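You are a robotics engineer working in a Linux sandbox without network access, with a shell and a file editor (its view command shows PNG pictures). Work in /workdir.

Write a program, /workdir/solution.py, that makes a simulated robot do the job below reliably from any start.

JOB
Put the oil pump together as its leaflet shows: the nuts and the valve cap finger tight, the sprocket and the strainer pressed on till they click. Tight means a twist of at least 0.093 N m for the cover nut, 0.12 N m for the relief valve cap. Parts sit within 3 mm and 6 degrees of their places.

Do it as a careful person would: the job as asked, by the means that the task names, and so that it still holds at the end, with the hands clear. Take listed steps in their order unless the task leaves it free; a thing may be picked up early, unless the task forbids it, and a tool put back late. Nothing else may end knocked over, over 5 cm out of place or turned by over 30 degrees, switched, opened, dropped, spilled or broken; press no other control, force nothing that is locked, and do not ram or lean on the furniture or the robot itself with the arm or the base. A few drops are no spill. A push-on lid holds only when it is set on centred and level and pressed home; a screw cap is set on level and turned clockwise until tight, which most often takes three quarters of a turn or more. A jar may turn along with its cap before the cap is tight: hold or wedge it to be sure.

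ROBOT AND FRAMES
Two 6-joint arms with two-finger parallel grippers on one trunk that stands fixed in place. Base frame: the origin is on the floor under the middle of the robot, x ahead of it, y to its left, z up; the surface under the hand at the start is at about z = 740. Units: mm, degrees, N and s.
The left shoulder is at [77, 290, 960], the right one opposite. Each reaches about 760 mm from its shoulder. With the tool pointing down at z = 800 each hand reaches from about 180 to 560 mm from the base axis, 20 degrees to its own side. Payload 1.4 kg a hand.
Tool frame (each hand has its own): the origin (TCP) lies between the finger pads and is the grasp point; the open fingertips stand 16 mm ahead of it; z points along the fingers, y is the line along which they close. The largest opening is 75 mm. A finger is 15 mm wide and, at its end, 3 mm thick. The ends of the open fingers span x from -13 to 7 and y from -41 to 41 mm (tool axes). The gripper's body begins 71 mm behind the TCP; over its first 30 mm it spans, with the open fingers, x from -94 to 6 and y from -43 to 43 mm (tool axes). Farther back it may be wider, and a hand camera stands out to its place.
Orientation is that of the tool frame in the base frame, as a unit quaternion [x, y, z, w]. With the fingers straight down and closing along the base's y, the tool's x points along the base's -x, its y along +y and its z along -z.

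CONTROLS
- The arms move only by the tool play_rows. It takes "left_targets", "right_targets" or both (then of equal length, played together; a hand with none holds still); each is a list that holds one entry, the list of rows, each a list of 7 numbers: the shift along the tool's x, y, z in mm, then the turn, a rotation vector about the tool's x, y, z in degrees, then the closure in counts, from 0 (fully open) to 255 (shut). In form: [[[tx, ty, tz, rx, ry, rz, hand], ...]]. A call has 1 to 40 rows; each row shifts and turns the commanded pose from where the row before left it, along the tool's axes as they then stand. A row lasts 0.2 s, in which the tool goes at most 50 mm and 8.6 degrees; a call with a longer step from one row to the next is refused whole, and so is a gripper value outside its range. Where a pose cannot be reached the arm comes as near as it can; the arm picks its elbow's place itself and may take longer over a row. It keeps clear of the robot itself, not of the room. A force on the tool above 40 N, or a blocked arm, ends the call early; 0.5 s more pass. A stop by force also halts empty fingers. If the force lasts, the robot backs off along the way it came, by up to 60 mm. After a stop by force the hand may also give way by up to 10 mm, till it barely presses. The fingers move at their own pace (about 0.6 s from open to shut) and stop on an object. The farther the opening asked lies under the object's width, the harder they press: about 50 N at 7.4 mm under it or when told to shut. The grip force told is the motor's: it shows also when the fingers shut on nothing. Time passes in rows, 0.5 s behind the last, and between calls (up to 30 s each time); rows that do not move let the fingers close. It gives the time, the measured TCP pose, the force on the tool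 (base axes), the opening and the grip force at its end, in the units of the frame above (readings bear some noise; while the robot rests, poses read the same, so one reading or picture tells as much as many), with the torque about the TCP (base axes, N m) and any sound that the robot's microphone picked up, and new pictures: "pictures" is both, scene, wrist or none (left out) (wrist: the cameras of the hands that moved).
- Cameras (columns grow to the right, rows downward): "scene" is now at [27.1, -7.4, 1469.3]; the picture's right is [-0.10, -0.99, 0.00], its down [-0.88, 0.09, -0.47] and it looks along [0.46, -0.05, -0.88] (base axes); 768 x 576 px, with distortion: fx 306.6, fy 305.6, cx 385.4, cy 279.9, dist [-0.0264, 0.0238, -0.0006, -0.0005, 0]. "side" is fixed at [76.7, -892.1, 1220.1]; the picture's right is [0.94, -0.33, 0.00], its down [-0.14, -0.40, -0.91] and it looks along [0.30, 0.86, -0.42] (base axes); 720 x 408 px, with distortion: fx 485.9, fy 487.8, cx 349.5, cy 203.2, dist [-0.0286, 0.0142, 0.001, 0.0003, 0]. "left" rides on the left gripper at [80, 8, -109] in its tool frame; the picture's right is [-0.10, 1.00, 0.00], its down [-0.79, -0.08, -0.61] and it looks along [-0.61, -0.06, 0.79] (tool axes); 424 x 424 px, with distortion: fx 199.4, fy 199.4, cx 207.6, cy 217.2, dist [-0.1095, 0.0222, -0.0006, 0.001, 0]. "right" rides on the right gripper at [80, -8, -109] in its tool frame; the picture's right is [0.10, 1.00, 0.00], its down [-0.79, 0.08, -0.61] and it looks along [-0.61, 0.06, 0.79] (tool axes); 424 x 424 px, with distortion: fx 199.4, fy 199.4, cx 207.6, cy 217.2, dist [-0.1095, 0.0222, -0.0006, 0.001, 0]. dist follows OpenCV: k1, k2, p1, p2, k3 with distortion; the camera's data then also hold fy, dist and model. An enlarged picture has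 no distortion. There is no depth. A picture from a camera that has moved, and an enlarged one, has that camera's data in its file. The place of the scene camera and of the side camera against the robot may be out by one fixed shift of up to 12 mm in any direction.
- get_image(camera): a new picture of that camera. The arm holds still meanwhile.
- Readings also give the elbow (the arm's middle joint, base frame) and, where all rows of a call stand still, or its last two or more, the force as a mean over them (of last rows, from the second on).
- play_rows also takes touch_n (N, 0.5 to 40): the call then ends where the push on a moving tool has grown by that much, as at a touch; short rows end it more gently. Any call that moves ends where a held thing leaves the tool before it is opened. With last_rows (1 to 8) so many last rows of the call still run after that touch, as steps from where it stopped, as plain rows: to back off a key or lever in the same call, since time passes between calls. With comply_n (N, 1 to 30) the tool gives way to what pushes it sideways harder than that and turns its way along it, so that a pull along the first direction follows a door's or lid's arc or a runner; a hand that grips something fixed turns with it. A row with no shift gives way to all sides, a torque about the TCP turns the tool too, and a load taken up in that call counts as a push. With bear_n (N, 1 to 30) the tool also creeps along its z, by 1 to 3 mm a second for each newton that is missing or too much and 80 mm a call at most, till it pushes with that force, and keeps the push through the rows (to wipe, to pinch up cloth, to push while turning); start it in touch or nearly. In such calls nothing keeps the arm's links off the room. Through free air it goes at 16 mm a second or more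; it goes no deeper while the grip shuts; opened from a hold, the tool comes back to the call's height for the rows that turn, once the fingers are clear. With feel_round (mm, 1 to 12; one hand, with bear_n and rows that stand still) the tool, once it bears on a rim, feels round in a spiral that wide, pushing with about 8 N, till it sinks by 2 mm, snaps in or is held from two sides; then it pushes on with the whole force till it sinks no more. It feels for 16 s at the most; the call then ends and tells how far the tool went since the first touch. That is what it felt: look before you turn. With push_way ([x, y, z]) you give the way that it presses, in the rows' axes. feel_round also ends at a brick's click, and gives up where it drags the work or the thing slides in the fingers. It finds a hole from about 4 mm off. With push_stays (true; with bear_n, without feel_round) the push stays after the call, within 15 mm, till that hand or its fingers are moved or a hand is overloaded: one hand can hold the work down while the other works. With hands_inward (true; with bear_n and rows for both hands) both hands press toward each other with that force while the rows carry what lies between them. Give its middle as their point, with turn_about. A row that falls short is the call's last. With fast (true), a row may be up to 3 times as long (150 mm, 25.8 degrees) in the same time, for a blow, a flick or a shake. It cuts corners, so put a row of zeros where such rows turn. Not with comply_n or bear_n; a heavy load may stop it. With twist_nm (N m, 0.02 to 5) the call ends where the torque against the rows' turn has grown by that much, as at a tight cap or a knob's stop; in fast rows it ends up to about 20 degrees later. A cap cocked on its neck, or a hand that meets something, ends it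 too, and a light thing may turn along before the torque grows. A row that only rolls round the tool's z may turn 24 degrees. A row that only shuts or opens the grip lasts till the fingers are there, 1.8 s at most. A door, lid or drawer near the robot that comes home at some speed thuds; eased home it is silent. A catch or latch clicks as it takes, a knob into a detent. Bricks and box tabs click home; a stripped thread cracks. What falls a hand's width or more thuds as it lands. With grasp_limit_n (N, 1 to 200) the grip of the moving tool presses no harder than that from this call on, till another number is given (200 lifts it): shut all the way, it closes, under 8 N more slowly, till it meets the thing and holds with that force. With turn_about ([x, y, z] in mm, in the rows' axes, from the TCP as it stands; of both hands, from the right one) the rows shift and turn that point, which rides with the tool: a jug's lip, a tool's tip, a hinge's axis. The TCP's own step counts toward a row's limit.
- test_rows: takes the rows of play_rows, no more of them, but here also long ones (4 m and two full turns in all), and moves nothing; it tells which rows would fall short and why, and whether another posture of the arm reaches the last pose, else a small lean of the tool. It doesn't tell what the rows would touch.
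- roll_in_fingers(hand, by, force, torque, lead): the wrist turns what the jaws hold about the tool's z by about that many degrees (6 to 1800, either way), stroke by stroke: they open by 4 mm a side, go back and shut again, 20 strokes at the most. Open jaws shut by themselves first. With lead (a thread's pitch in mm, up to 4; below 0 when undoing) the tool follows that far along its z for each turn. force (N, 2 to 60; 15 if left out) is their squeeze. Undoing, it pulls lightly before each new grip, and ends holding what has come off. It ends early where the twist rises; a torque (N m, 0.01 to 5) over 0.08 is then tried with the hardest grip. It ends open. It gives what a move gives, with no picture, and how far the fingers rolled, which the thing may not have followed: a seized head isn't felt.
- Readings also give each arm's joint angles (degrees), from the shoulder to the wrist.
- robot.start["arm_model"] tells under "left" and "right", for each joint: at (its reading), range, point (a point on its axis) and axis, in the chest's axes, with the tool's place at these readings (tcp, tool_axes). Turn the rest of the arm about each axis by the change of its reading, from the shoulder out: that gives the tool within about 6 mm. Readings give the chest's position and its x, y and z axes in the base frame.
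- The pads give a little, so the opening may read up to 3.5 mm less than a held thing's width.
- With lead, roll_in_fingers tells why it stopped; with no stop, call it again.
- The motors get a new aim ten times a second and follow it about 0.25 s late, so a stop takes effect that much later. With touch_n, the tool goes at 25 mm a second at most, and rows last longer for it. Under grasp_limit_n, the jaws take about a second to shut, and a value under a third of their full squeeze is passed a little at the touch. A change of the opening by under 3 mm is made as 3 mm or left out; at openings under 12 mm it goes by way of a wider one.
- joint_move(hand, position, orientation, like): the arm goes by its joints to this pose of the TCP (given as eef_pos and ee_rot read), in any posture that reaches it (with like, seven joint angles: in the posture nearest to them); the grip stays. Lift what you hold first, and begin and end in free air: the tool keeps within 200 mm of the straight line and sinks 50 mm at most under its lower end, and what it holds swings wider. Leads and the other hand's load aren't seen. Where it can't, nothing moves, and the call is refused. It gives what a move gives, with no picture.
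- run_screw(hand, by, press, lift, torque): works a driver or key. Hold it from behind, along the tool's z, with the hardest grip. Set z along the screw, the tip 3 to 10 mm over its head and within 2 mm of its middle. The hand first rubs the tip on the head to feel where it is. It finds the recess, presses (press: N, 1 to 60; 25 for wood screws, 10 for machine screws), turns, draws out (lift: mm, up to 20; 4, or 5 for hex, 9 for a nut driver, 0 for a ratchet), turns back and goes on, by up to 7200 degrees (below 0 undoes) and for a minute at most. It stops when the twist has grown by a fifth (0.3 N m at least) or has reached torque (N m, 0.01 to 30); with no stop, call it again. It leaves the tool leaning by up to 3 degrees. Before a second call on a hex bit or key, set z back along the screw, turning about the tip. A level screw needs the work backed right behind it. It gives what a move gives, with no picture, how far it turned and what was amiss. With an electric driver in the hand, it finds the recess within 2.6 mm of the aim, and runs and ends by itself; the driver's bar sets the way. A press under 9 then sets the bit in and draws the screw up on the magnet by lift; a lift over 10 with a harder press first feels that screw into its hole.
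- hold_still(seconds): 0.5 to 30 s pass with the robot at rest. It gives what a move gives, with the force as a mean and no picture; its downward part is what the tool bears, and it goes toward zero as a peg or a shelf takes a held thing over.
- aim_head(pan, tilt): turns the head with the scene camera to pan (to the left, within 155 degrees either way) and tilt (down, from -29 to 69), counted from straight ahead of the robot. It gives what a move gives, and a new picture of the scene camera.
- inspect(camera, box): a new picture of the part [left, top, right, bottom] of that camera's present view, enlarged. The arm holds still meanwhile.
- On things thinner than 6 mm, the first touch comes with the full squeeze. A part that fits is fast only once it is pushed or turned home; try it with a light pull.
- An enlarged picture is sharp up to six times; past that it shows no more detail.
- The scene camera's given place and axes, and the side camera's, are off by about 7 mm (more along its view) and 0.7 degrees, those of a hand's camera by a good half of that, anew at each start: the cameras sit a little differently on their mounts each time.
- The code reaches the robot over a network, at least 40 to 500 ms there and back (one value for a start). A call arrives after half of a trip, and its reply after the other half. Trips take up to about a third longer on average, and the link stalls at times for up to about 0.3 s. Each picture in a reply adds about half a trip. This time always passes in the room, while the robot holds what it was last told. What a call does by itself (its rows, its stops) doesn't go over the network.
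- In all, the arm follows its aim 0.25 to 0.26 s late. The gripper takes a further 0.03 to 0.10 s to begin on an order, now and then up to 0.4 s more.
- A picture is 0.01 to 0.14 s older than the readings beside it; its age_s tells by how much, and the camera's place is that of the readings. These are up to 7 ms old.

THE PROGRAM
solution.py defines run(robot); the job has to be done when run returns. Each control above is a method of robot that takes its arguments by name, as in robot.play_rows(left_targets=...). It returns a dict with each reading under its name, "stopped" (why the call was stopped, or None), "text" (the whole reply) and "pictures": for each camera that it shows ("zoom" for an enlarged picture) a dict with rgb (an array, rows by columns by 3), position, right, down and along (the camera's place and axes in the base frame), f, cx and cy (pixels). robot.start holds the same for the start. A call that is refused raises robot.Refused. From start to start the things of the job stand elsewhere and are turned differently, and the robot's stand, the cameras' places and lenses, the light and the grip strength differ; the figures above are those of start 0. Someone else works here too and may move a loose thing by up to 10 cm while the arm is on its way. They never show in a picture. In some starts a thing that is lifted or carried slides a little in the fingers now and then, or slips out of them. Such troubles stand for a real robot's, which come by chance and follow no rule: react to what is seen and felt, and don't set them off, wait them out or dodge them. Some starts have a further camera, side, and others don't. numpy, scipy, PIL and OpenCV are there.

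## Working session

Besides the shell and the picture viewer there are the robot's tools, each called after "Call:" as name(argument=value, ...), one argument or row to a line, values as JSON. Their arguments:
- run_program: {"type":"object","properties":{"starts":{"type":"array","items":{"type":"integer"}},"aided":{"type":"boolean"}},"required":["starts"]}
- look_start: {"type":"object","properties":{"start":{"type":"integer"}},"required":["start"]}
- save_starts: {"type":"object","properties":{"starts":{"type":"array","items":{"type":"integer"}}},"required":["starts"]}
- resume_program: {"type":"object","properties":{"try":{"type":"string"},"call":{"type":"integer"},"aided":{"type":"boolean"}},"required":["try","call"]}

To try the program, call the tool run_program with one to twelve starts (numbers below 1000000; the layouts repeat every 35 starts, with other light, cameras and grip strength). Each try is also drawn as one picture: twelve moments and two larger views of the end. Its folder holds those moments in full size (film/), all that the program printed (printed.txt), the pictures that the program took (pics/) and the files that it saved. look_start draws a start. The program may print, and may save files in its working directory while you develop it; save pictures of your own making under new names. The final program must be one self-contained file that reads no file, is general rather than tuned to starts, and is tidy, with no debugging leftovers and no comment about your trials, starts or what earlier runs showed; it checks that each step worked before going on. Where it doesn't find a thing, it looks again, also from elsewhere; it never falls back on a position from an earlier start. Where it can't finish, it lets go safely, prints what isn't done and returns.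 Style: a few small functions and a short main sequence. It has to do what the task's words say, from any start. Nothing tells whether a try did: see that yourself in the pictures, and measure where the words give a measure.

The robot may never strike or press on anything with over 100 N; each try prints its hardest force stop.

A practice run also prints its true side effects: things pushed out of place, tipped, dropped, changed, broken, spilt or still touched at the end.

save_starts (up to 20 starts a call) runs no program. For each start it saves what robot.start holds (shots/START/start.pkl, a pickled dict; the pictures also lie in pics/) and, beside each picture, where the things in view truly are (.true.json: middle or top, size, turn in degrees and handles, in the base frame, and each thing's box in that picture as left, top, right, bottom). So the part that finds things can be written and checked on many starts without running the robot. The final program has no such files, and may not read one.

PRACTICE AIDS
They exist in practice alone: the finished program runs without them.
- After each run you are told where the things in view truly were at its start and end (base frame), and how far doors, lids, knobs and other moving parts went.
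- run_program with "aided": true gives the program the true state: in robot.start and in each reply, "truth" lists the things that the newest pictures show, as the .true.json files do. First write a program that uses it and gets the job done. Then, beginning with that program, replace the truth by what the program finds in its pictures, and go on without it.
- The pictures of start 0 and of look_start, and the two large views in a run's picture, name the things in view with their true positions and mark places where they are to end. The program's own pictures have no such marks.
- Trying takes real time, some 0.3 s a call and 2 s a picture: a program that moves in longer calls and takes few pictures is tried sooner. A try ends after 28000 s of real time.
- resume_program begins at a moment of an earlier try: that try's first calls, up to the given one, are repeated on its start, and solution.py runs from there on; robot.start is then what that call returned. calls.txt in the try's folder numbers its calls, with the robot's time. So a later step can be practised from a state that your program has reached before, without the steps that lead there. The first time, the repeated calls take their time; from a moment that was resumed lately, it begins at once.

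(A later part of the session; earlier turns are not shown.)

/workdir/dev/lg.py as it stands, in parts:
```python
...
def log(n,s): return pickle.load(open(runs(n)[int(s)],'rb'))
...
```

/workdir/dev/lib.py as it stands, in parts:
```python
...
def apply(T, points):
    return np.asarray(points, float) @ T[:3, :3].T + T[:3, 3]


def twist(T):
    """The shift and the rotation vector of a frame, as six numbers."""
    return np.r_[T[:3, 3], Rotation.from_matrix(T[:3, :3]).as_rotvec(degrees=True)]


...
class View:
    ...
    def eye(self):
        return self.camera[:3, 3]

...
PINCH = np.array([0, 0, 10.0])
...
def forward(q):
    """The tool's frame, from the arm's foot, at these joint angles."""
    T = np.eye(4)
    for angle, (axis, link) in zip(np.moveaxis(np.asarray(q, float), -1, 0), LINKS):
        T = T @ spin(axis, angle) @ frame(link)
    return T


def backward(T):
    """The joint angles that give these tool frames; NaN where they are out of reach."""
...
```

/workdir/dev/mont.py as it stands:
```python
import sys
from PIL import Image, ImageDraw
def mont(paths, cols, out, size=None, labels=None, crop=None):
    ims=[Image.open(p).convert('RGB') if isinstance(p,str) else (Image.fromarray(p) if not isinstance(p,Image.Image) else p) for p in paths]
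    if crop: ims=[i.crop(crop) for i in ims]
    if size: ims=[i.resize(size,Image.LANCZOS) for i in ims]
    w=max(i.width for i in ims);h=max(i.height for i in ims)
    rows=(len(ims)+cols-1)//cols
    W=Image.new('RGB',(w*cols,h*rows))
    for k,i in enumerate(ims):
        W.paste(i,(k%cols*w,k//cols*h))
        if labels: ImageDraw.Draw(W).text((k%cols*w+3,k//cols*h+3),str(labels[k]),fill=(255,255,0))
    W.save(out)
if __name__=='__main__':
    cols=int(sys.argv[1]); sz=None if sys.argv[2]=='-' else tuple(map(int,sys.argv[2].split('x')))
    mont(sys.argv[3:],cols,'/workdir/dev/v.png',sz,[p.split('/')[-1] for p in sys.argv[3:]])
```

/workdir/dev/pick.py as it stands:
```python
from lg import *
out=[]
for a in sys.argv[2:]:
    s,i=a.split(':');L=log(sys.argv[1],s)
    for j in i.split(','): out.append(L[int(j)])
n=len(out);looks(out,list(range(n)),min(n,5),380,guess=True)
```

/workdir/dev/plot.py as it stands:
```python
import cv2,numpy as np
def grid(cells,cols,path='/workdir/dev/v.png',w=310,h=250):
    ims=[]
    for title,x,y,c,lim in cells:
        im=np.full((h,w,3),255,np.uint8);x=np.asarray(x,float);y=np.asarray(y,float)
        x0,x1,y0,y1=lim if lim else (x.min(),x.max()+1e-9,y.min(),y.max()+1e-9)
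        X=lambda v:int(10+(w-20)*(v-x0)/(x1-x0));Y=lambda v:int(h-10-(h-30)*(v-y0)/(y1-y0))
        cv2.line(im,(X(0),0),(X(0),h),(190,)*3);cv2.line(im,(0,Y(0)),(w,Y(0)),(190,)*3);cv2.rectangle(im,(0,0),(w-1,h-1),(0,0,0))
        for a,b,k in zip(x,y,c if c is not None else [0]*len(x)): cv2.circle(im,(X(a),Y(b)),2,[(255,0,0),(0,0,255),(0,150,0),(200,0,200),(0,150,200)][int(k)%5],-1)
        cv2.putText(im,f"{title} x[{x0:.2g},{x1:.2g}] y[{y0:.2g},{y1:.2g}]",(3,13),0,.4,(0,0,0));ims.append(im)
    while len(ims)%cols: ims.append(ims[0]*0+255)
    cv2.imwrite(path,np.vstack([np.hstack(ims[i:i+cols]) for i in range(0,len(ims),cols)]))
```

View /workdir/dev/v.png

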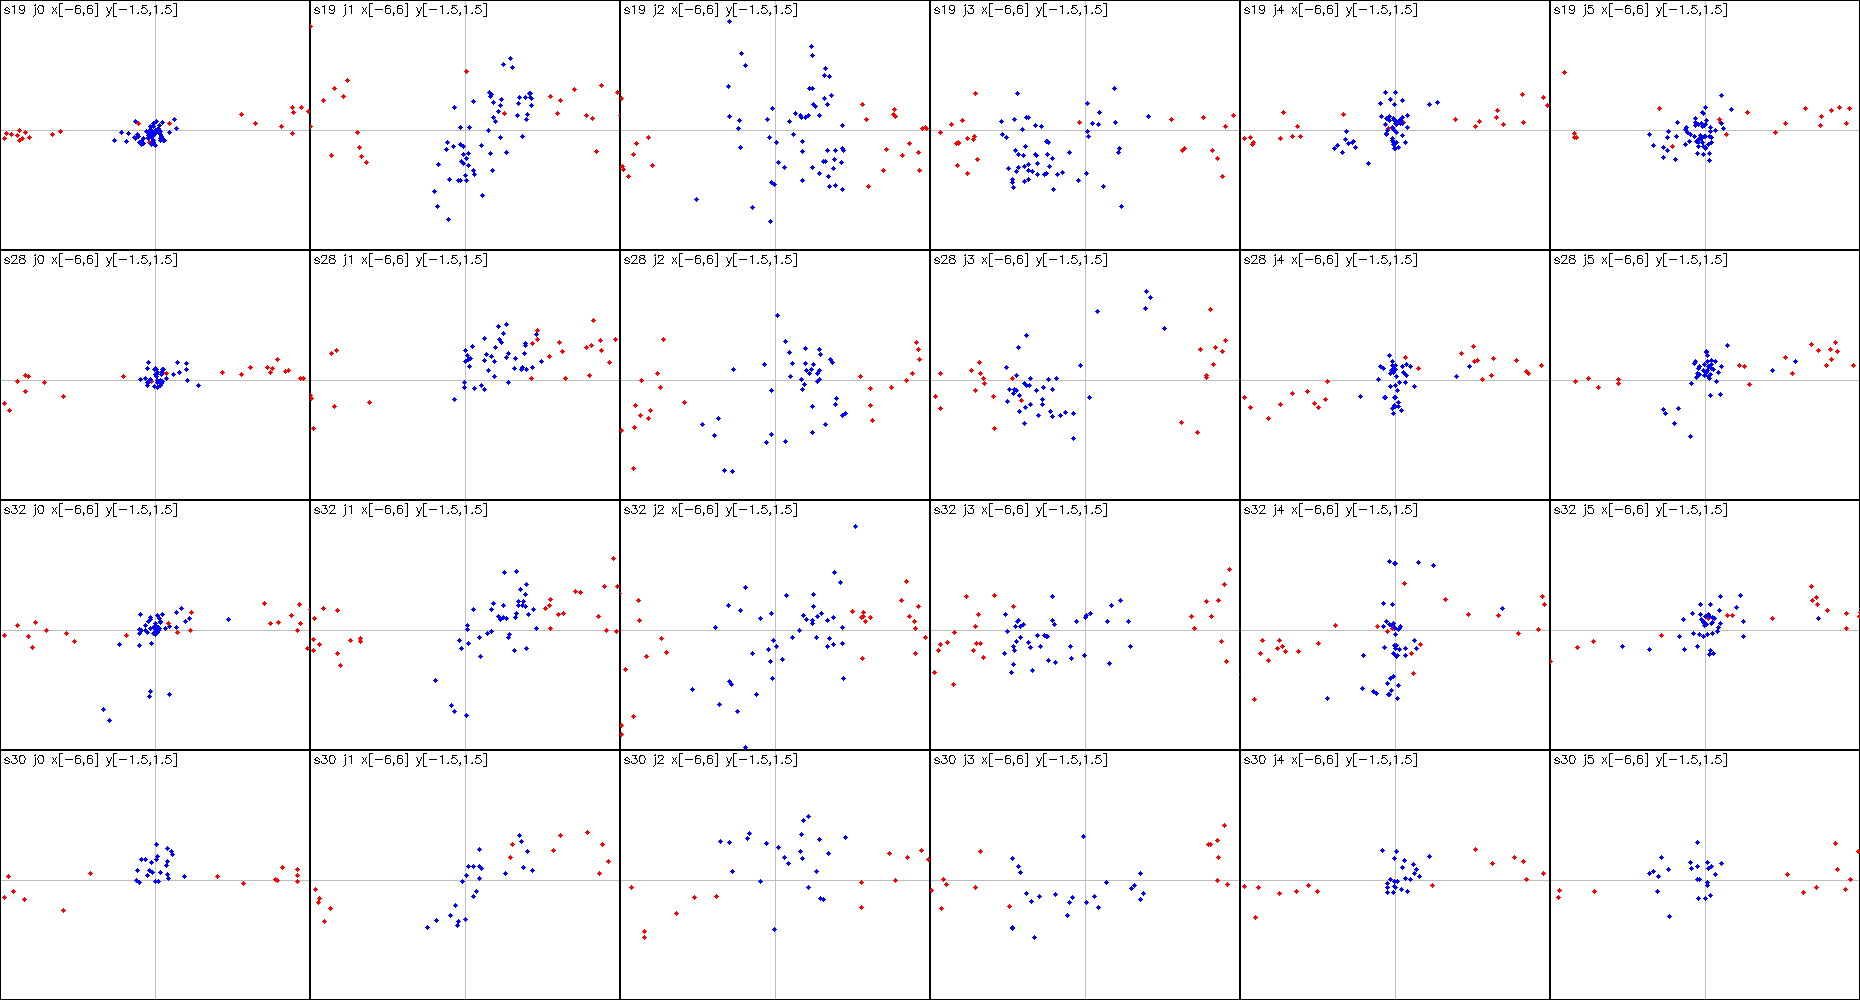

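```bash
cd /workdir/dev; export OPENBLAS_NUM_THREADS=1; cat > t.py <<'E'
from lg import *
for s in (19,0,32,30,29,28):
    L=log(16,s);cur=[];name=''
    for i,e in enumerate(L):
        if e['tag']=='say' and e['text'].startswith('>>'): name=e['text'][3:9]
        if e['tag']=='move' and 'descend' in e['by'] and 'insert' in e['by']:
            err=apply(e['pose'],PINCH)-apply(e['wantpose'],PINCH);cur.append("(%4.1f %4.1f %4.1f)"%tuple(err))
            if len(cur)==5: print(s,name,i,*cur,e['q'].round(0));cur=[]
E
python3 t.py; python3 lg.py t 16 0 0 2000 | grep -n -A32 ">> nut" | cut -c1-220
```

```text
19 drive  66 ( 2.4 -0.1  0.5) (-0.8  0.8 -2.8) (-1.4 -0.5 -2.6) (-0.9 -0.0 -0.5) (-0.2 -0.4  2.6) [-38.  48.  62.  60.  13.  44.]
19 drive  85 ( 1.1  0.9  2.9) ( 0.3  0.1  1.7) (-1.3  0.3 -3.8) ( 0.4 -0.6 -2.2) (-0.4  0.7 -1.4) [-38.  48.  62.  60.  13.  44.]
19 idler  123 ( 0.3 -0.1 -2.4) ( 0.9 -0.4  1.4) (-0.6  0.3 -0.3) ( 0.2  0.4  1.2) ( 0.7 -0.6  0.9) [-41.  53.  64.  48.   6.  16.]
19 cover  157 ( 0.0  1.2 -4.8) (-0.3  0.7  0.2) ( 1.3 -0.7  3.9) (-0.1  0.3 -1.4) (-0.2  0.4  0.4) [-39.  45.  66.  54.   3.   5.]
19 nut t  196 ( 1.1  0.1  0.5) ( 0.1  0.6  0.6) (-0.2  0.1  0.1) ( 0.3 -0.4 -0.2) (-0.5 -0.3 -0.3) [-30.  34. 100.  14.  18.  24.]
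0 drive  66 (-1.0  1.4 -5.6) (-1.0  0.8 -4.8) (-0.9 -1.9  2.1) (-0.5 -0.2  1.0) (-0.3  0.3  0.5) [-35.  45.  69.  39.  23.  37.]
0 cover  104 (-0.2  0.1 -3.3) (-0.5 -0.3  1.4) (-0.5 -0.4  0.1) ( 1.0  1.0 -0.4) (-0.9 -0.9  1.4) [-49.  56.  49.  69. -14. 103.]
0 nut t  145 ( 1.5  0.6 -0.4) (-1.0 -0.1 -2.7) (-1.0  0.1  0.2) ( 0.9  0.3  3.5) ( 1.8  0.5  2.4) [ 23.  54.  59.  51. -18. -38.]
0 sprock 184 (-0.5 -0.0 -2.0) (-0.3 -0.8  2.5) (-1.0  0.7 -1.8) (-0.5  0.5  0.6) ( 0.5 -1.3  1.9) [-49.  54.  55.  64. -13. 103.]
32 drive  66 ( 6.3  6.4 -0.3) ( 5.2 -0.3  0.8) ( 0.3 -1.6 -6.8) ( 1.1 -1.0  1.1) (-0.7 -0.0  1.1) [-38.  41.  75.  62.  -0. 116.]
32 idler  104 (-0.5  0.9  0.9) ( 0.6  0.2  1.5) ( 1.0 -0.9  0.5) ( 0.4 -0.5  0.4) (-1.2  1.0 -2.6) [-35.  51.  67.  52.  15.  55.]
32 cover  137 (-0.8  1.6 -1.4) ( 0.5  0.2  0.3) ( 0.4 -0.2 -5.2) ( 0.3  0.1 -1.4) ( 0.3 -0.0  0.6) [-27.  46.  63.  68.   1. -89.]
32 sprock 177 (-0.2 -0.1 -0.2) ( 1.5 -1.0  2.1) (-0.5 -0.5 -1.2) (-0.4 -0.5  0.7) ( 1.1 -1.0  0.9) [-38.  43.  71.  64.   0. 110.]
32 strain 246 (-0.2 -1.6  1.7) ( 0.1  0.9 -1.7) ( 1.1  0.9  0.4) ( 0.6 -0.1 -0.4) (-0.0 -0.4  0.1) [-43.  43.  86.  55. -37.  84.]
32 strain 263 (-0.1  0.7  0.2) ( 0.9 -1.0  5.2) (-0.3  2.2 -1.9) ( 1.6 -1.5  0.5) ( 0.0 -0.1 -0.3) [-43.  45.  83.  59. -39.  83.]
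30 drive  66 (-1.0  1.3 -4.6) (-0.3  0.4 -2.2) (-0.3  0.0  0.3) (-0.1 -0.2  1.9) (-0.3 -0.1  1.7) [-47.  41.  78.  32.  -0.   3.]
30 idler  104 ( 0.4  0.5 -3.6) ( 0.4  0.8  0.3) ( 0.1 -0.4  0.8) ( 0.2 -1.0  0.7) (-1.2  0.7 -1.8) [-44.  57.  55.  62.  13.  60.]
30 cover  138 (-1.1  0.6 -1.9) (-0.1  0.3  1.1) ( 1.2 -0.9  2.4) ( 0.8  0.5 -1.9) (-0.5  0.3 -1.4) [ -38.   55.   52.   71.   13. -107.]
30 nut t  179 ( 0.4 -0.6  0.8) ( 2.0  0.6  1.7) (-0.1  1.0 -0.7) (-0.3  0.4 -0.4) (-0.3 -0.3 -0.1) [ 27.  41.  83.  50.  -7. -37.]
29 drive  66 ( 1.3 -1.2  0.8) (-1.1 -0.4 -1.2) ( 0.3  1.2  1.2) ( 0.2  0.1 -0.3) ( 0.5 -0.1  1.2) [-35.  40.  80.  35.   4.   3.]
29 idler  103 ( 0.4  0.7 -0.2) ( 1.6 -0.8  2.1) ( 0.3 -0.6 -1.2) ( 0.5  0.1 -0.1) ( 0.1 -0.5 -0.0) [-37.  55.  60.  48.  12.  23.]
29 cover  138 (-1.3 -0.4 -4.3) (-0.1  0.9  0.8) ( 0.2 -0.7  0.4) ( 1.4 -1.1  1.4) (-0.9  0.9 -3.1) [-34.  47.  63.  54.  10.  19.]
29 sprock 178 ( 1.2 -0.4  0.4) ( 1.3 -1.5  3.2) (-1.4 -0.0 -1.4) (-0.6  0.1 -0.6) (-0.1  0.3  1.2) [-36.  46.  66.  50.   1.  -1.]
28 strain 66 (-0.6 -1.1 -4.2) (-0.5 -1.0  0.8) ( 0.5  0.8  1.8) ( 1.1  1.8  1.9) (-0.6  0.3 -3.1) [39. 48. 66. 34.  1.  2.]
28 plunge 110 ( 0.5  0.8 -0.8) ( 0.2  0.8 -0.3) (-0.4  0.1  0.9) (-0.4  0.5 -0.6) ( 0.3 -0.1 -0.7) [ 19.  29. 103.  19.  -6. -13.]
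28 spring 141 (-0.6  0.2 -0.6) ( 0.7  0.1  1.2) ( 0.1  0.6 -0.7) ( 0.2  0.3 -0.4) (-0.3  0.1  0.1) [21. 36. 89. 34.  0. -3.]
28 valve  178 ( 1.0  1.0  1.4) (-0.3  0.2 -1.0) ( 0.2  0.2  0.2) ( 0.3  0.5  1.3) (-1.1  0.3 -1.9) [20. 48. 67. 57.  3. 20.]
121:121 >> nut t 207.7
122-122 plan nut right final=True cost 3.6 lean 24>24 q [  4.  17. 144.  12. -24. -66.] [ 23.  54.  61.  49. -18. -39.] 0.0s
123-123 l hover/park/travel [ 167.9  384.8 1013.3] F [ 0.4 -0.2  0.7] Mz -0.01 w 36.7  
124-124 r fetch/hover/travel [ 306.  -247.5  833.6] F [ 0.2  0.5 -0.3] Mz -0.03 w 74.9  
125-125 LOOK spot [('cover nut', 0.76, '[-2.3  0.2  1.1  0.   0.  30.5]')]
126-126 plan nut right final=True cost 3.8 lean 24>24 q [ 18.  20. 137.  26.  22.  96.] [ 23.  54.  61.  49. -18. -39.] 0.0s
127-127 r fetch/take/open_to [ 305.8 -247.1  833.4] F [ 0.1 -0.4  0.5] Mz 0.01 w 23.1  
128-128 r take/hover/travel [ 302.2 -247.   783.1] F [-0.3 -0.9  0.8] Mz 0.02 w 23.1  
129-129 LOOK spot [('cover nut', 0.75, '[ 0.3 -0.4  0.  -0.2  0.   0.1]')]
130-130 r descend/slide/slide [ 305.1 -245.5  772.6] err [2.1 1.7 1.5] F [ 0.7 -0.6 -0.7] Mz 0.01 w 23.1  
131-131 r descend/slide/slide [ 303.3 -247.4  761.8] err [ 0.3 -0.2  0.8] F [0.1 0.3 1.9] Mz -0.03 w 23.1  
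132-132 r descend/slide/slide [ 301.9 -247.2  752.5] err [-1.1  0.  -0.5] F [ 0.1 -0.5 -0.3] Mz 0.01 w 23.1  
133-133 r take/grip/open_to [ 302.6 -247.5  752.1] F [-0.3  0.   0.7] Mz 0.03 w 12.0  
134-134 r sink/slide/slide [ 300.  -248.3  779. ] err [-2.6 -0.8 -3.2] F [ 0.3  0.2 -1.3] Mz -0.02 w 12.0  
135-135 LOOK regard [('cover nut', 0.78, '[ 0.9 -3.6 -2.4 -0.4  0.4  0.5]')]
136-136 r fetch/hover/travel [525.4 -69.5 839.8] F [-0.8 -0.3  0.3] Mz 0.0 w 12.0  
137-137 LOOK regard [('cover nut', 0.86, '[ 1.1  3.2 -2.4  0.1  0.1  0.1]')]
138-138 LOOK sight_body [('oil pump body', 0.56, '[-0.7  1.7  0.9  0.5  0.1  0.4]')]
139-139 r descend/slide/slide [527.1 -65.7 833.6] err [ 1.5  0.6 -0.4] F [-0.3  1.2 -0.3] Mz -0.01 w 12.0  
140-140 r descend/slide/slide [524.6 -66.4 826.2] err [-1.  -0.1 -2.7] F [ 0.6  1.2 -0.5] Mz 0.0 w 12.0  
141-141 LOOK regard [('cover nut', 0.86, '[ 1.2  3.2 -2.5  0.   0.   0. ]')]
142-142 LOOK sight_body [('oil pump body', 0.55, '[-0.4  1.6  0.9  0.5  0.   0.4]')]
143-143 r descend/slide/slide [524.8 -66.3 826.3] err [-1.   0.1  0.2] F [-1.6 -1.1 -1. ] Mz -0.02 w 12.0  
144-144 r descend/slide/slide [526.7 -66.1 827.7] err [0.9 0.3 3.5] F [-1.7 -0.6 -0.2] Mz 0.02 w 12.0  
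145-145 r descend/slide/slide [527.6 -65.8 824.5] err [1.8 0.5 2.4] F [0.2 0.  0.5] Mz 0.0 w 12.0  
146-146 r sink/slide/slide [527.7 -65.5 820.1] err [0.1 0.4 5.6] F [ 0.6 -0.2  2.8] Mz 0.03 w 12.0  
147-147   inserted: at [47.1  3.2 68.8] tilt 1.0 yaw -20 F [0.6, -0.2, 2.8] Mz 0.03 w 12.0  
148-148 r start_thread/bear/bear [537.5 -65.8 811.4] F [-1.6 -2.3  4.8] Mz 0.03 w 12.0  
149-149   bear 6 ['twist_nm']: at [57.   8.1 60.2] tilt 3.5 yaw -130 F [-1.6, -2.3, 4.8] Mz 0.03 w 12.0  
150-150   release: at [57.   8.1 60.2] tilt 3.5 yaw -130 F [-1.6, -2.3, 4.8] Mz 0.03 w 12.0  
151-151 r mount/release/ease [538.3 -66.1 811.9] F [-6.3 -4.1  0.1] Mz 0.03 w 12.0  
152-152 r mount/release/open_to [538.1 -66.7 810.6] F [ 0.7  1.3 -0.3] Mz 0.01 w 22.1  
153-153 r sink/slide/slide [535.9 -67.9 834.1] err [-2.1 -1.2 -6.4] F [1.7 0.5 0.2] Mz 0.05 w 22.1  
```

```bash
cd /workdir/dev; export OPENBLAS_NUM_THREADS=1; cat > t.py <<'E'
from lg import *
import re
np.set_printoptions(precision=2,suppress=True,linewidth=200)
L=log(16,0)
print(L[139]['text'])
for s,a,b in((0,136,147),(32,55,68),(19,58,68)):
  L=log(16,s);pa=None
  for i in range(a,b):
    e=L[i]
    if e['tag']!='move' or 'aim' not in e: continue
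    j=np.array(eval(re.search(e['hand']+r'_joint angles: (\[.*?\])',e['text']).group(1)))
    c=backward(e['aim'])
    if pa is not None: print(s,i,'dc',c-pa[0],'dq',e['q']-pa[1],'dj',(j-pa[2])[[0,1,3,4,5,6]],'c-q',c-e['q'])
    pa=c,e['q'],j
E
python3 t.py
```

```text
time_s: 248.7
left_eef_pos: [167.0, 390.6, 1022.3]
left_ee_rot: [-0.341, 0.939, 0.013, 0.035]
left_force: [-0.4, 0.1, 0.0]
left_wrist_torque: [-0.01, 0.0, -0.02]
left_grip_width: 36.7
left_grasp_force: 0.1
left_joint angles: [-40.1, -22.0, 0.0, 111.9, 85.8, 90.0, -0.2]
left_elbow: [-0.1, 249.0, 1205.0]
right_eef_pos: [525.5, -72.7, 841.4]
right_ee_rot: [-0.52, 0.829, 0.133, 0.157]
right_force: [-0.3, 1.2, -0.3]
right_wrist_torque: [-0.02, 0.01, -0.01]
right_grip_width: 12.0
right_grasp_force: 50.6
right_joint angles: [23.3, 54.1, 0.0, 57.0, 52.8, 72.2, -38.4]
right_elbow: [274.9, -207.1, 1115.1]
right joints allow a turn about the tool's z of: [160.0, -80.0]
chest position: [-0.1, -0.1, 960.1]
chest axes: [[1.0, 0.0, 0.0], [0.0, 1.0, 0.0], [0.0, 0.0, 1.0]]
head pan, tilt: [-0.1, 60.1]
0 139 dc [ 0.16 -0.07  1.62 -2.19 -0.41  0.32] dq [ 0.15  0.04  1.55 -2.5  -0.47 -0.02] dj [ 0.1  0.1  1.4 -2.3 -0.6  0. ] c-q [ 0.12 -0.1   0.22 -0.16 -0.11  0.07]
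0 140 dc [ 0.01 -0.29  1.58 -1.29  0.    0.01] dq [ 0.06 -0.17  1.96 -1.57  0.04  0.02] dj [ 0.   0.   1.8 -1.3  0.   0. ] c-q [ 0.07 -0.21 -0.16  0.12 -0.14  0.06]
0 143 dc [-0.06  0.35 -0.64  0.31 -0.02 -0.06] dq [ 0.    0.06 -0.14  0.08  0.    0.  ] dj [ 0.   0.  -0.1  0.   0.   0. ] c-q [ 0.01  0.08 -0.66  0.35 -0.16 -0.  ]
0 144 dc [-0.06  0.39 -0.23 -0.14 -0.02 -0.06] dq [-0.09  0.2  -0.65  0.24 -0.05 -0.05] dj [ 0.   0.1 -0.5  0.1  0.   0. ] c-q [ 0.04  0.26 -0.24 -0.03 -0.13 -0.01]
0 145 dc [ 0.02  0.    1.26 -1.27  0.01  0.02] dq [-0.02  0.15  0.5  -0.9  -0.03  0.12] dj [ 0.   0.1  0.6 -1.   0.1  0.1] c-q [ 0.08  0.12  0.51 -0.4  -0.1  -0.11]
0 146 dc [ 0.01  0.58  1.22 -1.81  0.    0.01] dq [ 0.04  0.17  0.71 -0.98 -0.01 -0.04] dj [ 0.   0.2  0.8 -1.1  0.   0. ] c-q [ 0.05  0.53  1.03 -1.22 -0.09 -0.06]
32 57 dc [ 11.86  14.62 -33.27  19.21  -0.03  65.5 ] dq [ 11.57   8.95 -34.09  23.87   0.21  40.86] dj [-11.5   8.9 -34.   23.8  -0.2 -40.9] c-q [ 0.36  5.    0.13 -4.19 -0.6  24.74]
32 60 dc [-1.08  9.76 -4.81 -4.42 -0.5  -1.09] dq [ 0.16  9.61 -3.86 -4.75 -0.25 -0.05] dj [-0.2  9.5 -3.6 -4.9  0.2  0. ] c-q [-0.87  5.15 -0.82 -3.86 -0.84 23.71]
32 61 dc [-1.15  0.03  1.01 -1.04 -0.02 -1.15] dq [-0.79  0.74 -0.38 -0.54 -0.03 -0.68] dj [ 0.8  0.9 -0.8 -0.3  0.   0.6] c-q [-1.23  4.44  0.57 -4.36 -0.83 23.24]
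32 64 dc [-0.88 -1.67  4.4  -3.62 -0.4  -0.89] dq [-1.03 -0.39  3.56 -3.22 -0.44 -0.66] dj [ 1.  -0.4  3.7 -3.2  0.5  0.7] c-q [-1.08  3.16  1.41 -4.76 -0.79 23.01]
32 65 dc [ 0.13 -1.44  1.52 -0.93  0.03 -0.25] dq [-0.06 -0.98  0.41 -0.21 -0.42 -0.52] dj [ 0.1 -1.1  0.5 -0.4  0.4  0.5] c-q [-0.9   2.7   2.52 -5.49 -0.35 23.28]
32 66 dc [ 0.01 -0.1   0.93 -0.83  0.    0.01] dq [-0.04 -0.21  0.83 -0.46  0.02 -0.04] dj [ 0.  -0.2  0.9 -0.4  0.   0.1] c-q [-0.84  2.81  2.62 -5.86 -0.36 23.34]
32 67 dc [-0.01  0.81  0.97 -1.78 -0.   -0.01] dq [-0.09  0.02  1.62 -2.21  0.02 -0.09] dj [ 0.1  0.1  1.5 -2.2  0.   0.1] c-q [-0.77  3.6   1.98 -5.43 -0.38 23.42]
19 61 dc [-0.17 -0.46  2.05 -1.63 -0.03 -0.18] dq [-0.17 -0.07  1.97 -1.47 -0.05 -0.11] dj [ 0.1 -0.1  1.9 -1.4  0.   0.2] c-q [-0.16 -0.7  -0.45 -0.22  0.41 -0.09]
19 64 dc [ 0.29 -0.54  0.83 -0.66  0.68  0.14] dq [ 0.16 -0.4   1.16 -0.94  0.72 -0.01] dj [-0.1 -0.3  1.  -0.8 -0.7  0. ] c-q [-0.04 -0.83 -0.77  0.05  0.37  0.06]
19 65 dc [ 0.15  0.22 -0.52  0.33  0.03  0.15] dq [ 0.05  0.01 -0.04  0.02 -0.1  -0.03] dj [-0.1  0.   0.   0.   0.   0. ] c-q [ 0.06 -0.62 -1.25  0.37  0.51  0.24]
19 66 dc [ 0.07  0.25 -0.09 -0.14  0.01  0.07] dq [ 0.02  0.02 -0.27  0.15  0.01  0.  ] dj [ 0.   0.  -0.1  0.   0.   0. ] c-q [ 0.11 -0.39 -1.06  0.08  0.51  0.3 ]
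19 67 dc [-0.01  0.34  1.69 -2.03 -0.   -0.01] dq [ 0.03  0.06  1.12 -1.75  0.03 -0.04] dj [-0.1  0.   1.1 -1.8  0.   0. ] c-q [ 0.07 -0.11 -0.49 -0.2   0.48  0.33]
```

```bash
cd /workdir/dev; export OPENBLAS_NUM_THREADS=1; cat > t.py <<'E'
from lg import *
import re
np.set_printoptions(precision=2,suppress=True,linewidth=200)
def joints(e):
    j=np.array(eval(re.search(e['hand']+r'_joint angles: (\[.*?\])',e['text']).group(1)));sd=1 if e['hand']=='left' else -1
    return j
for s,h in ((0,'right'),(0,'left'),(19,'left'),(28,'right')):
  L=[e for e in log(16,s) if e['tag']=='move' and e['hand']==h][1:]
  J=np.array([joints(e) for e in L])[:,[0,1,3,4,5,6]];Q=np.array([e['q'] for e in L])
  sg=np.array([np.sign(np.corrcoef(J[:,k],Q[:,k])[0,1]) for k in range(6)]);off=np.round(np.median(Q-J*sg,0));QJ=J*sg+off
  D=np.array([twist(inv(forward(a))@forward(b)) for a,b in zip(QJ,Q)])
  print(s,h,sg,off,'mean',D.mean(0),'sd',D.std(0),'dq sd',(Q-QJ).std(0))
  if s==0 and h=='right': print(D[20:45])
E
python3 t.py
```

```text
0 right [1. 1. 1. 1. 1. 1.] [  0.  -0.   0.  -0. -90.   0.] mean [ 0.05 -0.08  0.01  0.03  0.01 -0.01] sd [0.31 0.22 0.25 0.06 0.05 0.06] dq sd [0.04 0.08 0.15 0.13 0.06 0.05]
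[[-0.69 -0.11 -0.21  0.23 -0.11 -0.09]
 [-0.36  0.05  0.08  0.17 -0.04 -0.06]
 [ 0.14 -0.45  0.09  0.12 -0.01  0.  ]
 [ 0.06 -0.28  0.05 -0.   -0.05  0.06]
 [-0.41 -0.04 -0.41 -0.02 -0.05 -0.02]
 [ 0.07 -0.45  0.45  0.04  0.05 -0.02]
 [ 0.8   0.06  0.22  0.06  0.13 -0.12]
 [ 0.17  0.19  0.05 -0.05 -0.01 -0.03]
 [-0.05  0.03 -0.07 -0.    0.01  0.05]
 [ 0.59 -0.22  0.32  0.04  0.04 -0.08]
 [ 0.31 -0.01 -0.14  0.04  0.04 -0.08]
 [-0.09  0.04 -0.31  0.03 -0.03 -0.02]
 [ 0.03 -0.03 -0.35 -0.03  0.01  0.02]]
0 left [-1.  1.  1.  1. -1. -1.] [-0. -0. -0. -0. 90. -0.] mean [ 0.02 -0.01 -0.01  0.01  0.01 -0.  ] sd [0.28 0.23 0.26 0.06 0.06 0.05] dq sd [0.04 0.07 0.11 0.09 0.06 0.06]
19 left [-1.  1.  1.  1. -1. -1.] [-0.  0. -0.  0. 90. -0.] mean [-0.04  0.   -0.   -0.   -0.01 -0.  ] sd [0.28 0.24 0.27 0.06 0.06 0.06] dq sd [0.04 0.07 0.12 0.11 0.05 0.06]
28 right [1. 1. 1. 1. 1. 1.] [  0.  -0.   0.  -0. -90.   0.] mean [-0.02 -0.    0.01  0.01 -0.01  0.  ] sd [0.26 0.28 0.25 0.06 0.06 0.06] dq sd [0.04 0.06 0.1  0.09 0.06 0.06]
```

```bash
cd /workdir/dev; export OPENBLAS_NUM_THREADS=1; cat stiff.py | head -30; cat > t.py <<'E'
from lg import *
from plot import grid
np.set_printoptions(precision=2,suppress=True,linewidth=200)
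def jac(q):
    T=forward(q);J=[]
    for e in np.eye(6):
        U=forward(q+1e-3*e);J.append(np.r_[(U[:3,3]-T[:3,3])/1000,np.radians(twist(U@inv(T))[3:])]/np.radians(1e-3))
    return np.array(J).T
C=[]
for s,h in ((19,'left'),(28,'right'),(29,'left'),(30,'right')):
    L=[e for e in log(16,s) if e['tag']=='move' and e['hand']==h];X=[];ok=True
    for b in L:
        if 'bear' in b['by']: ok=False
        if 'ease' in b['by']: ok=True
        if ok and 'aim' in b and not b['stopped']:
            d=backward(b['aim'])-b['q']
            if abs(d).max()<4: X.append((d,-jac(b['q']).T@np.r_[b['F'],b['M']]))
    d,t=np.array(X).transpose(1,0,2)
    print(s,[ (round(np.polyfit(d[:,j],t[:,j],1)[0],3),round(np.corrcoef(d[:,j],t[:,j])[0,1],2)) for j in range(6)])
    for j in range(6): C.append((f"s{s} j{j}",d[:,j],t[:,j],None,(-3,3,-2.5,2.5) if j<3 else (-3,3,-.8,.8)))
grid(C,6)
E
python3 t.py
```

```text
from lg import *
np.set_printoptions(precision=2)
R=[]
for s in runs(14):
  for e in log(14,s):
    if e['tag']=='move' and 'aim' in e and not e['stopped'] and 'bear_n' not in e['opt']:
        q=e['q'];T=forward(q);a=backward(e['aim'])
        J=np.array([twist(frame(-T[:3,3])@forward(q+.01*d)@inv(T)@frame(T[:3,3]))/.01 for d in np.eye(6)])
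        tau=J[:,:3]@e['F']/1000*57.3+J[:,3:]@e['M']
        if norm(e['F'])>4: print(s,np.array(e['F']),'tau',tau,'dq',q-a,'dx',T[:3,3]-e['aim'][:3,3])
19 [(np.float64(0.425), np.float64(0.18)), (np.float64(0.659), np.float64(0.45)), (np.float64(0.432), np.float64(0.37)), (np.float64(-0.143), np.float64(-0.18)), (np.float64(-0.058), np.float64(-0.13)), (np.float64(0.065), np.float64(0.23))]
28 [(np.float64(0.163), np.float64(0.08)), (np.float64(0.2), np.float64(0.19)), (np.float64(0.162), np.float64(0.22)), (np.float64(0.011), np.float64(0.02)), (np.float64(0.051), np.float64(0.13)), (np.float64(0.042), np.float64(0.26))]
29 [(np.float64(0.333), np.float64(0.22)), (np.float64(0.854), np.float64(0.6)), (np.float64(0.54), np.float64(0.55)), (np.float64(0.031), np.float64(0.09)), (np.float64(-0.051), np.float64(-0.11)), (np.float64(0.027), np.float64(0.1))]
30 [(np.float64(0.028), np.float64(0.02)), (np.float64(0.006), np.float64(0.01)), (np.float64(0.346), np.float64(0.39)), (np.float64(-0.111), np.float64(-0.16)), (np.float64(0.063), np.float64(0.13)), (np.float64(0.095), np.float64(0.7))]
```

View /workdir/dev/v.png

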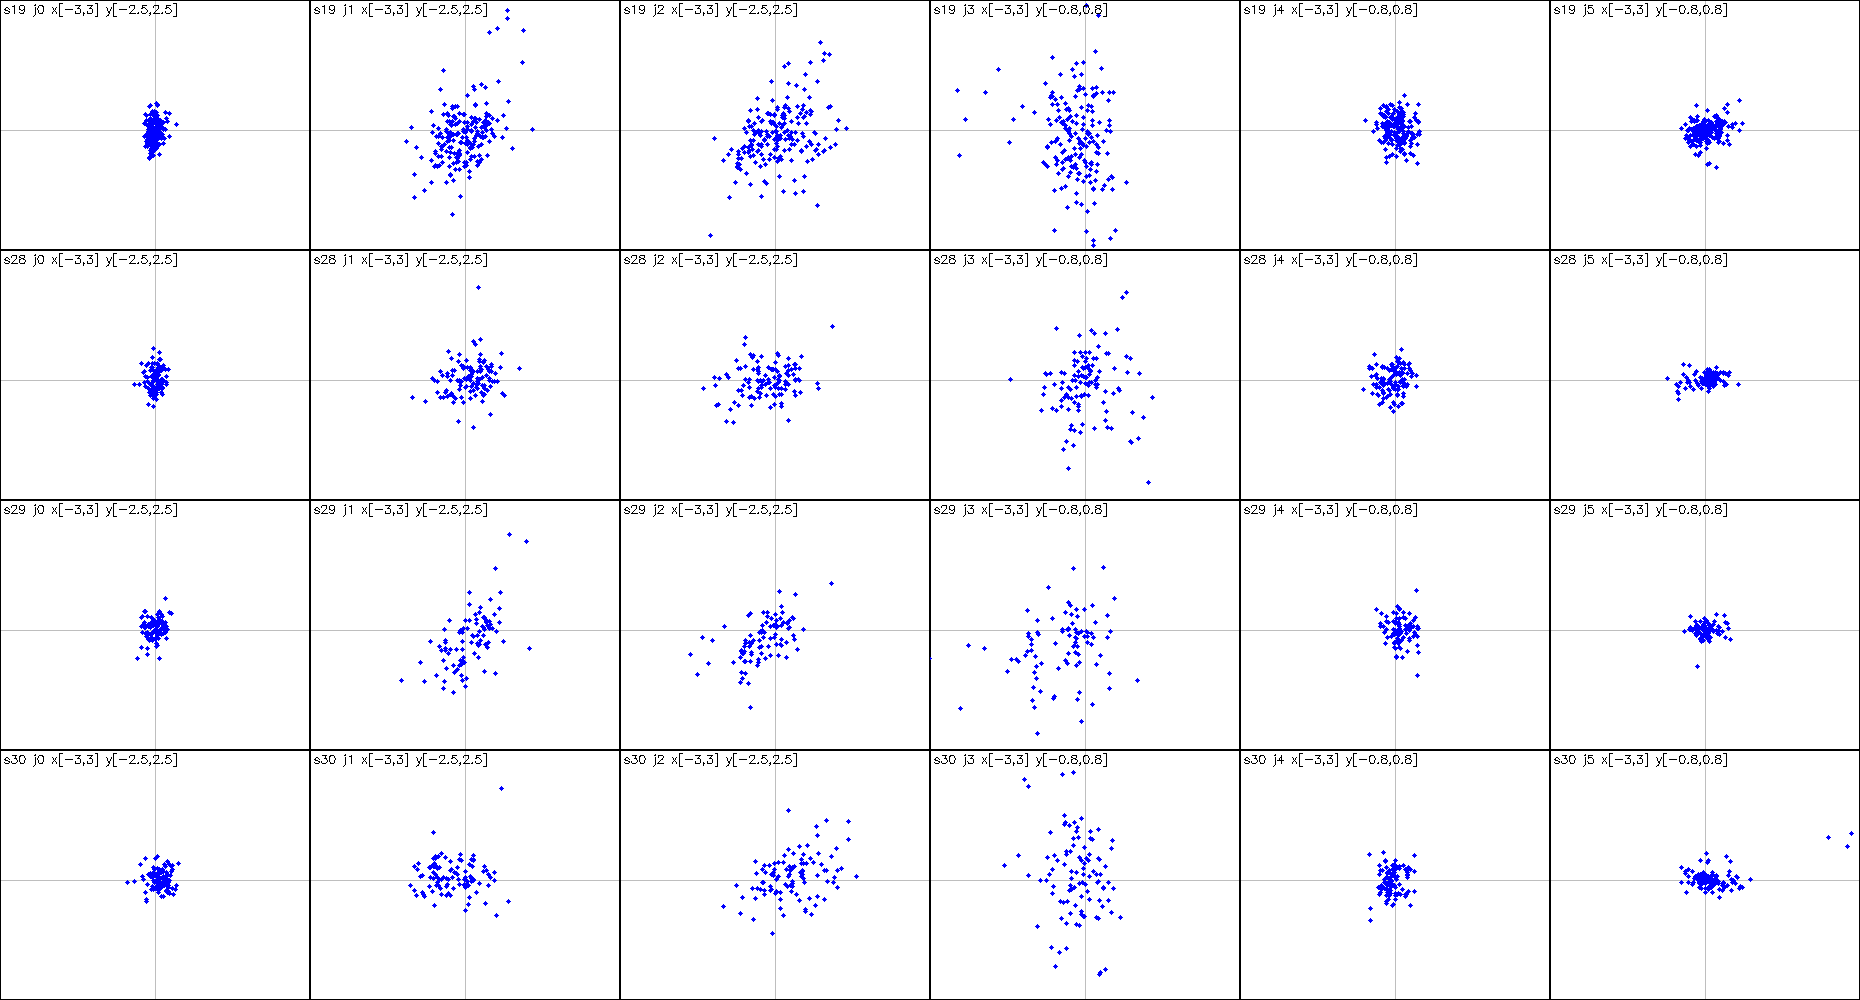

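```bash
cd /workdir/dev; export OPENBLAS_NUM_THREADS=1; python3 lg.py s 16 32 195 290 | cut -c1-200 | grep -v "bear\|release"; python3 pick.py 16 32:228,232,234,240,244,257 28:51,55,60,64
```

```text
195 LOOK sight_body [('oil pump body', 0.58, '[ 1.8  1.1  1.1  0.1 -0.5  0.1]')]
196 LOOK settle [('drive sprocket', 0.71, '[ 0.1  0.   1.3 -0.3  0.2 -0.1]')]
197   seen 0.71 high 1.3 [-16.    0.1  83.3  -0.1  -0.4 -60.2]
198 >> strainer t 277.8
199 plan strainer right final=True cost 14.7 lean 31>43 q [-23.  19. 141. -11.   2.   0.] [ 33.  70.  39.  58. -42. 102.] 0.1s
202 LOOK spot [('pickup strainer', 0.72, '[-2.4 -2.6  2.1  0.1 -1.1 -0.3]')]
203 plan strainer right final=False cost 15.3 lean 0>0 q [-25.  36. 106.  37.  -0.  -1.] [ 17.  29. 118.  32.  -0.  61.] 0.2s
206 LOOK spot [('pickup strainer', 0.73, '[-1.6  0.1 -0.   0.9 -0.4 -0.2]')]
212 LOOK regard [('pickup strainer', 0.73, '[ 3.4 -1.5 -2.5 -0.  -0.3  0.1]')]
214 LOOK regard [('pickup strainer', 0.76, '[ 2.  -2.1 -2.8  0.  -0.  -0. ]')]
223 plan strainer left final=True cost 6.6 lean 37>38 q [-61.  52.  82.   8.  -7. -13.] [-43.  42.  90.  49. -37.  82.] 0.0s
226 LOOK spot [('pickup strainer', 0.63, '[ 4.   3.  -2.2 -1.4  1.  -1.5]')]
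227 plan strainer left final=True cost 6.7 lean 37>38 q [-60.  52.  82.   7.  -6. -10.] [-44.  41.  92.  47. -38.  84.] 0.0s
230 LOOK spot [('pickup strainer', 0.42, '[ -4.5  -2.1  -0.3   0.9  -0.9 -14.9]')]
236 LOOK regard [('pickup strainer', 0.46, '[ 2.7 -4.2  0.6 -0.3  0.1  1.3]')]
238 LOOK regard [('pickup strainer', 0.55, '[ 0.7  0.2 -4.2  0.1 -1.8  0.9]')]
239 LOOK sight_body [('oil pump body', 0.53, '[ 0.7  2.2 -1.   0.2 -0.2  0.3]')]
242 LOOK regard [('pickup strainer', 0.54, '[ 0.2  0.  -4.  -0.7 -0.6  0.3]')]
243 LOOK sight_body [('oil pump body', 0.54, '[-0.   2.1 -1.2  0.4  0.1  0.2]')]
255 LOOK regard [('pickup strainer', 0.51, '[-0.1 -0.2 -3.9 -1.2 -0.5  1.4]')]
256 LOOK sight_body [('oil pump body', 0.57, '[-0.1  2.7 -0.4  0.5  0.1  0.2]')]
259 LOOK regard [('pickup strainer', 0.49, '[-1.3  0.7 -4.3 -1.5  0.7  1. ]')]
260 LOOK sight_body [('oil pump body', 0.49, '[ 0.7  0.9  3.6  0.2 -0.2  0.1]')]
267   inserted: at [-93.    2.7  49.7] tilt 1.5 yaw 144 F [-0.9, 0.2, 3.6] Mz -0.01 w 47.3  
282 LOOK sight_body [('oil pump body', 0.62, '[-1.   2.8 -2.1  0.4 -0.1  0. ]')]
283 LOOK settle [('pickup strainer', 0.09, '[-0.   3.4  0.9  0.6  0.3  0.3]')]
284 TROUBLE the strainer is not seen in its placeTraceback (most recent call last):
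  File "/workdir/dev/pick.py", line 6, in <module>
    n=len(out);looks(out,list(range(n)),min(n,5),380,guess=True)
               ~~~~~^^^^^^^^^^^^^^^^^^^^^^^^^^^^^^^^^^^^^^^^^^^^
  File "/workdir/dev/lg.py", line 22, in looks
    mont([overlay(L[i],size,**k) for i in idx],cols,'/workdir/dev/v.png',None,[f"{i} {L[i]['by'][-1]} "+' '.join(f"{f[2]:.2f}" for f in L[i]['fits']) for i in idx])
          ~~~~~~~^^^^^^^^^^^^^^^
  File "/workdir/dev/lg.py", line 14, in overlay
    v=view(e);k=size/v.rgb.shape[1];im=cv2.resize(v.rgb,None,fx=k,fy=k,interpolation=cv2.INTER_CUBIC)
  File "/workdir/dev/lg.py", line 11, in view
    C=e['camera'];v=View(dict(rgb=cv2.imdecode(e['jpg'],1),right=C[:3,0],down=C[:3,1],along=C[:3,2],position=C[:3,3],f=e['focal'][0],fy=e['focal'][1],cx=e['centre'][0],cy=e['centre'][1]),C)
      ~^^^^^^^^^^
KeyError: 'camera'
```

```bash
cd /workdir/dev; export OPENBLAS_NUM_THREADS=1; python3 pick.py 16 32:202,206,214,226,230,236,242,259,283 && echo ok
```

```text
ok
```

View /workdir/dev/v.png

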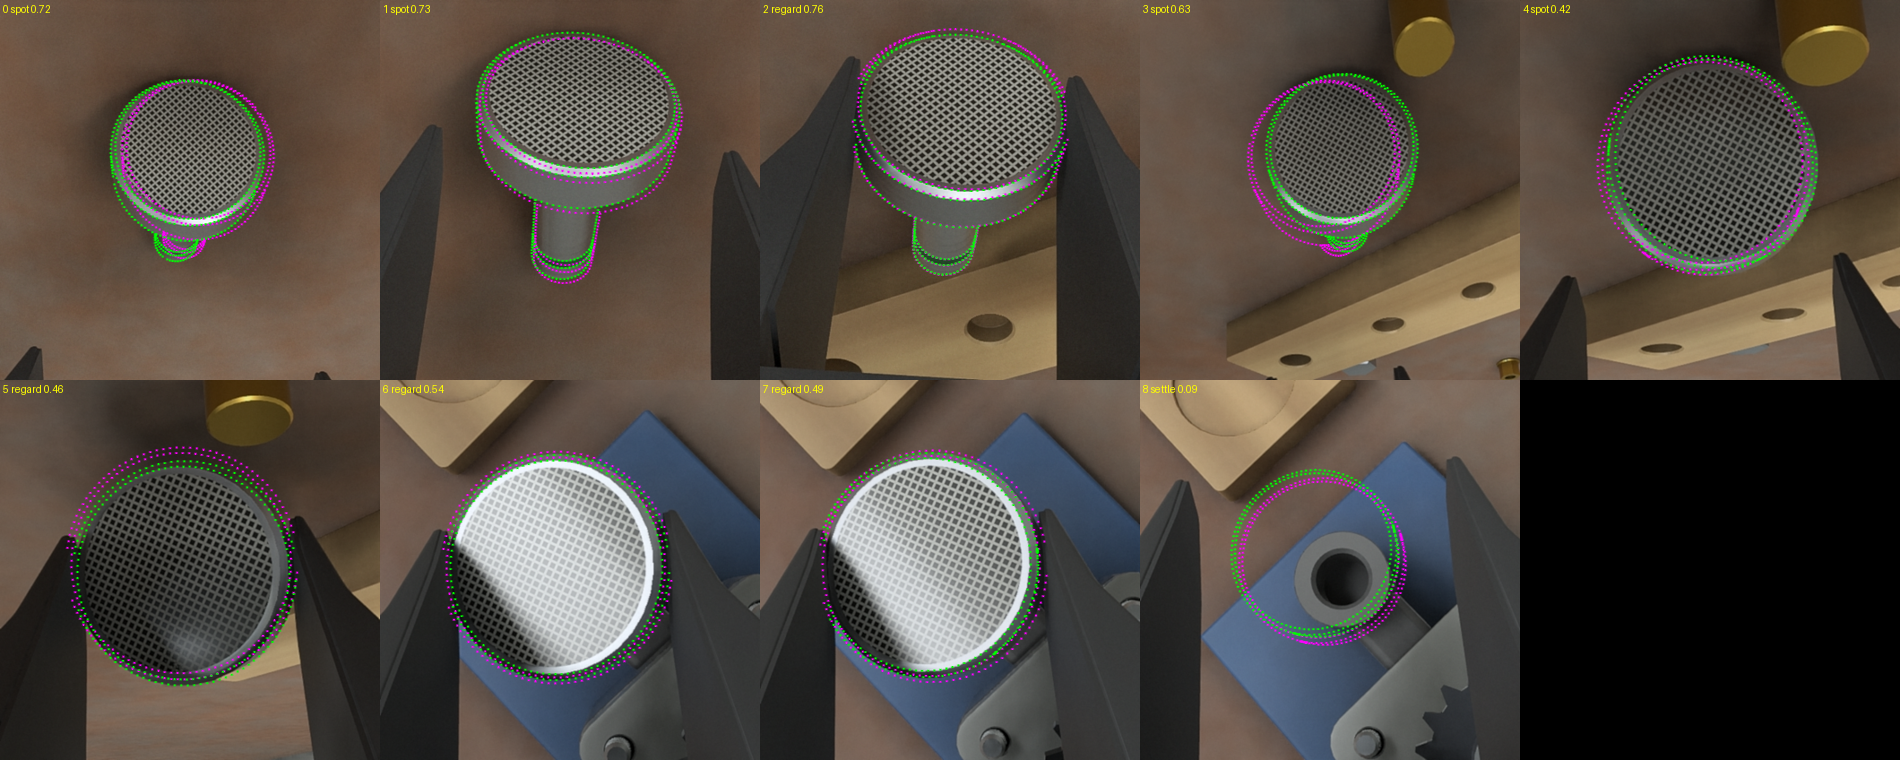

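```bash
cd /workdir/dev; export OPENBLAS_NUM_THREADS=1; cat > t.py <<'E'
from lg import *
L=log(16,13)
for i in range(44,60):
    e=L[i]
    if e['tag']=='move': print(i,e['by'][-3:],e['q'],backward(e['aim']) if 'aim' in e else '',e['pose'][:3,3],[l for l in e['text'].split('\n') if not l.startswith(('left','right','chest','head','time'))])
    elif e['tag']=='say': print(e['text'])
L=log(16,8)
print([ (i,round(e['fits'][-1][2],2)) for i,e in enumerate(L) if e['tag']=='look'])
E
python3 t.py; grep -rn "test_rows" ../runs/*/calls.txt | head -3; ls ../runs | tail -30 | tr '\n' ' '
```

```text
plan plunger right final=True cost 3.8 lean 24>24 q [  3.  10. 149.  19.  22.  87.] [51. 54. 59. 41. -3. -4.] 0.0s
45 ['travel', 'play', 'play'] [  2.9  -6.4 140.9  43.7  22.2  86.4] [  3.   -6.4 141.   43.7  22.4  86.6] [ 275.3 -315.3  849.3] []
plan plunger right final=True cost 3.9 lean 24>24 q [-15.  10. 150.  17. -25. -86.] [51. 54. 59. 41. -3. -4.] 0.0s
48 ['open_to', 'play', 'play'] [  2.7  -6.6 141.2  43.5  22.2  86.4] [  3.   -6.4 141.   43.7  22.4  86.6] [ 274.6 -316.3  848.9] []
49 ['travel', 'play', 'play'] [ -4.4  -6.  143.6  39.    3.1  15.3] [-14.9   2.3 147.6  27.  -25.2 -86.5] [ 234.  -312.5  839.8] []
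51 ['slide', 'play', 'play'] [ -4.4  -5.9 143.6  39.1   3.1  15.2] [-21.5  36.9 120.   51.2 -18.9 166.2] [ 233.8 -312.6  839.8] []
52 ['slide', 'play', 'play'] [ -4.4  -5.9 143.6  39.1   3.1  15.2] [-13.6  56.   97.9  46.8   3.8  85.4] [ 233.8 -312.6  839.8] []
53 ['slide', 'play', 'play'] [ -4.4  -5.9 143.6  39.1   3.1  15.2] [ -8.4  61.9 103.    9.3  -0.2   0.6] [ 233.8 -312.6  839.8] []
54 ['open_to', 'play', 'play'] [ -4.4  -5.9 143.6  38.9   2.9  15. ] [ -8.4  61.9 103.    9.3  -0.2   0.6] [ 234.3 -312.   839.7] []
TROUBLE the fingers missed the plunger
56 ['ease'] [ -4.4  -5.9 143.6  38.9   2.9  15. ]  [ 234.1 -312.1  839.6] []
57 ['open_to', 'play', 'play'] [ -4.4  -5.9 143.6  38.9   2.9  15. ] [ -4.4  -5.9 143.6  38.9   2.9  15. ] [ 234.1 -312.1  839.6] []
58 ['slide', 'play', 'play'] [ -4.2 -10.3 139.7  47.5   3.   15.2] [ -4.4 -10.2 139.2  47.6   2.8  15. ] [ 232.2 -311.5  868.2] []
>> spring t 67.0
[(6, 0.91), (7, 0.67), (9, 0.67), (11, 0.61), (13, 0.6), (15, 0.68), (17, 0.63), (19, 0.54), (21, 0.69), (25, 0.85), (26, 0.31), (28, 0.31), (30, 0.24), (32, 0.35), (34, 0.27), (36, 0.53), (38, 0.71), (40, 0.67)]
008_start12 008_start13 008_start16 008_start28 008_start31 008_start6 008_start8 008_start9 009_start31 010_start31 011_start13 011_start19 011_start8 012_start19 012_start8 013_start19 013_start8 014_start13 014_start19 014_start28 014_start32 015_start16 016_start0 016_start13 016_start19 016_start28 016_start29 016_start30 016_start32 016_start8 
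```

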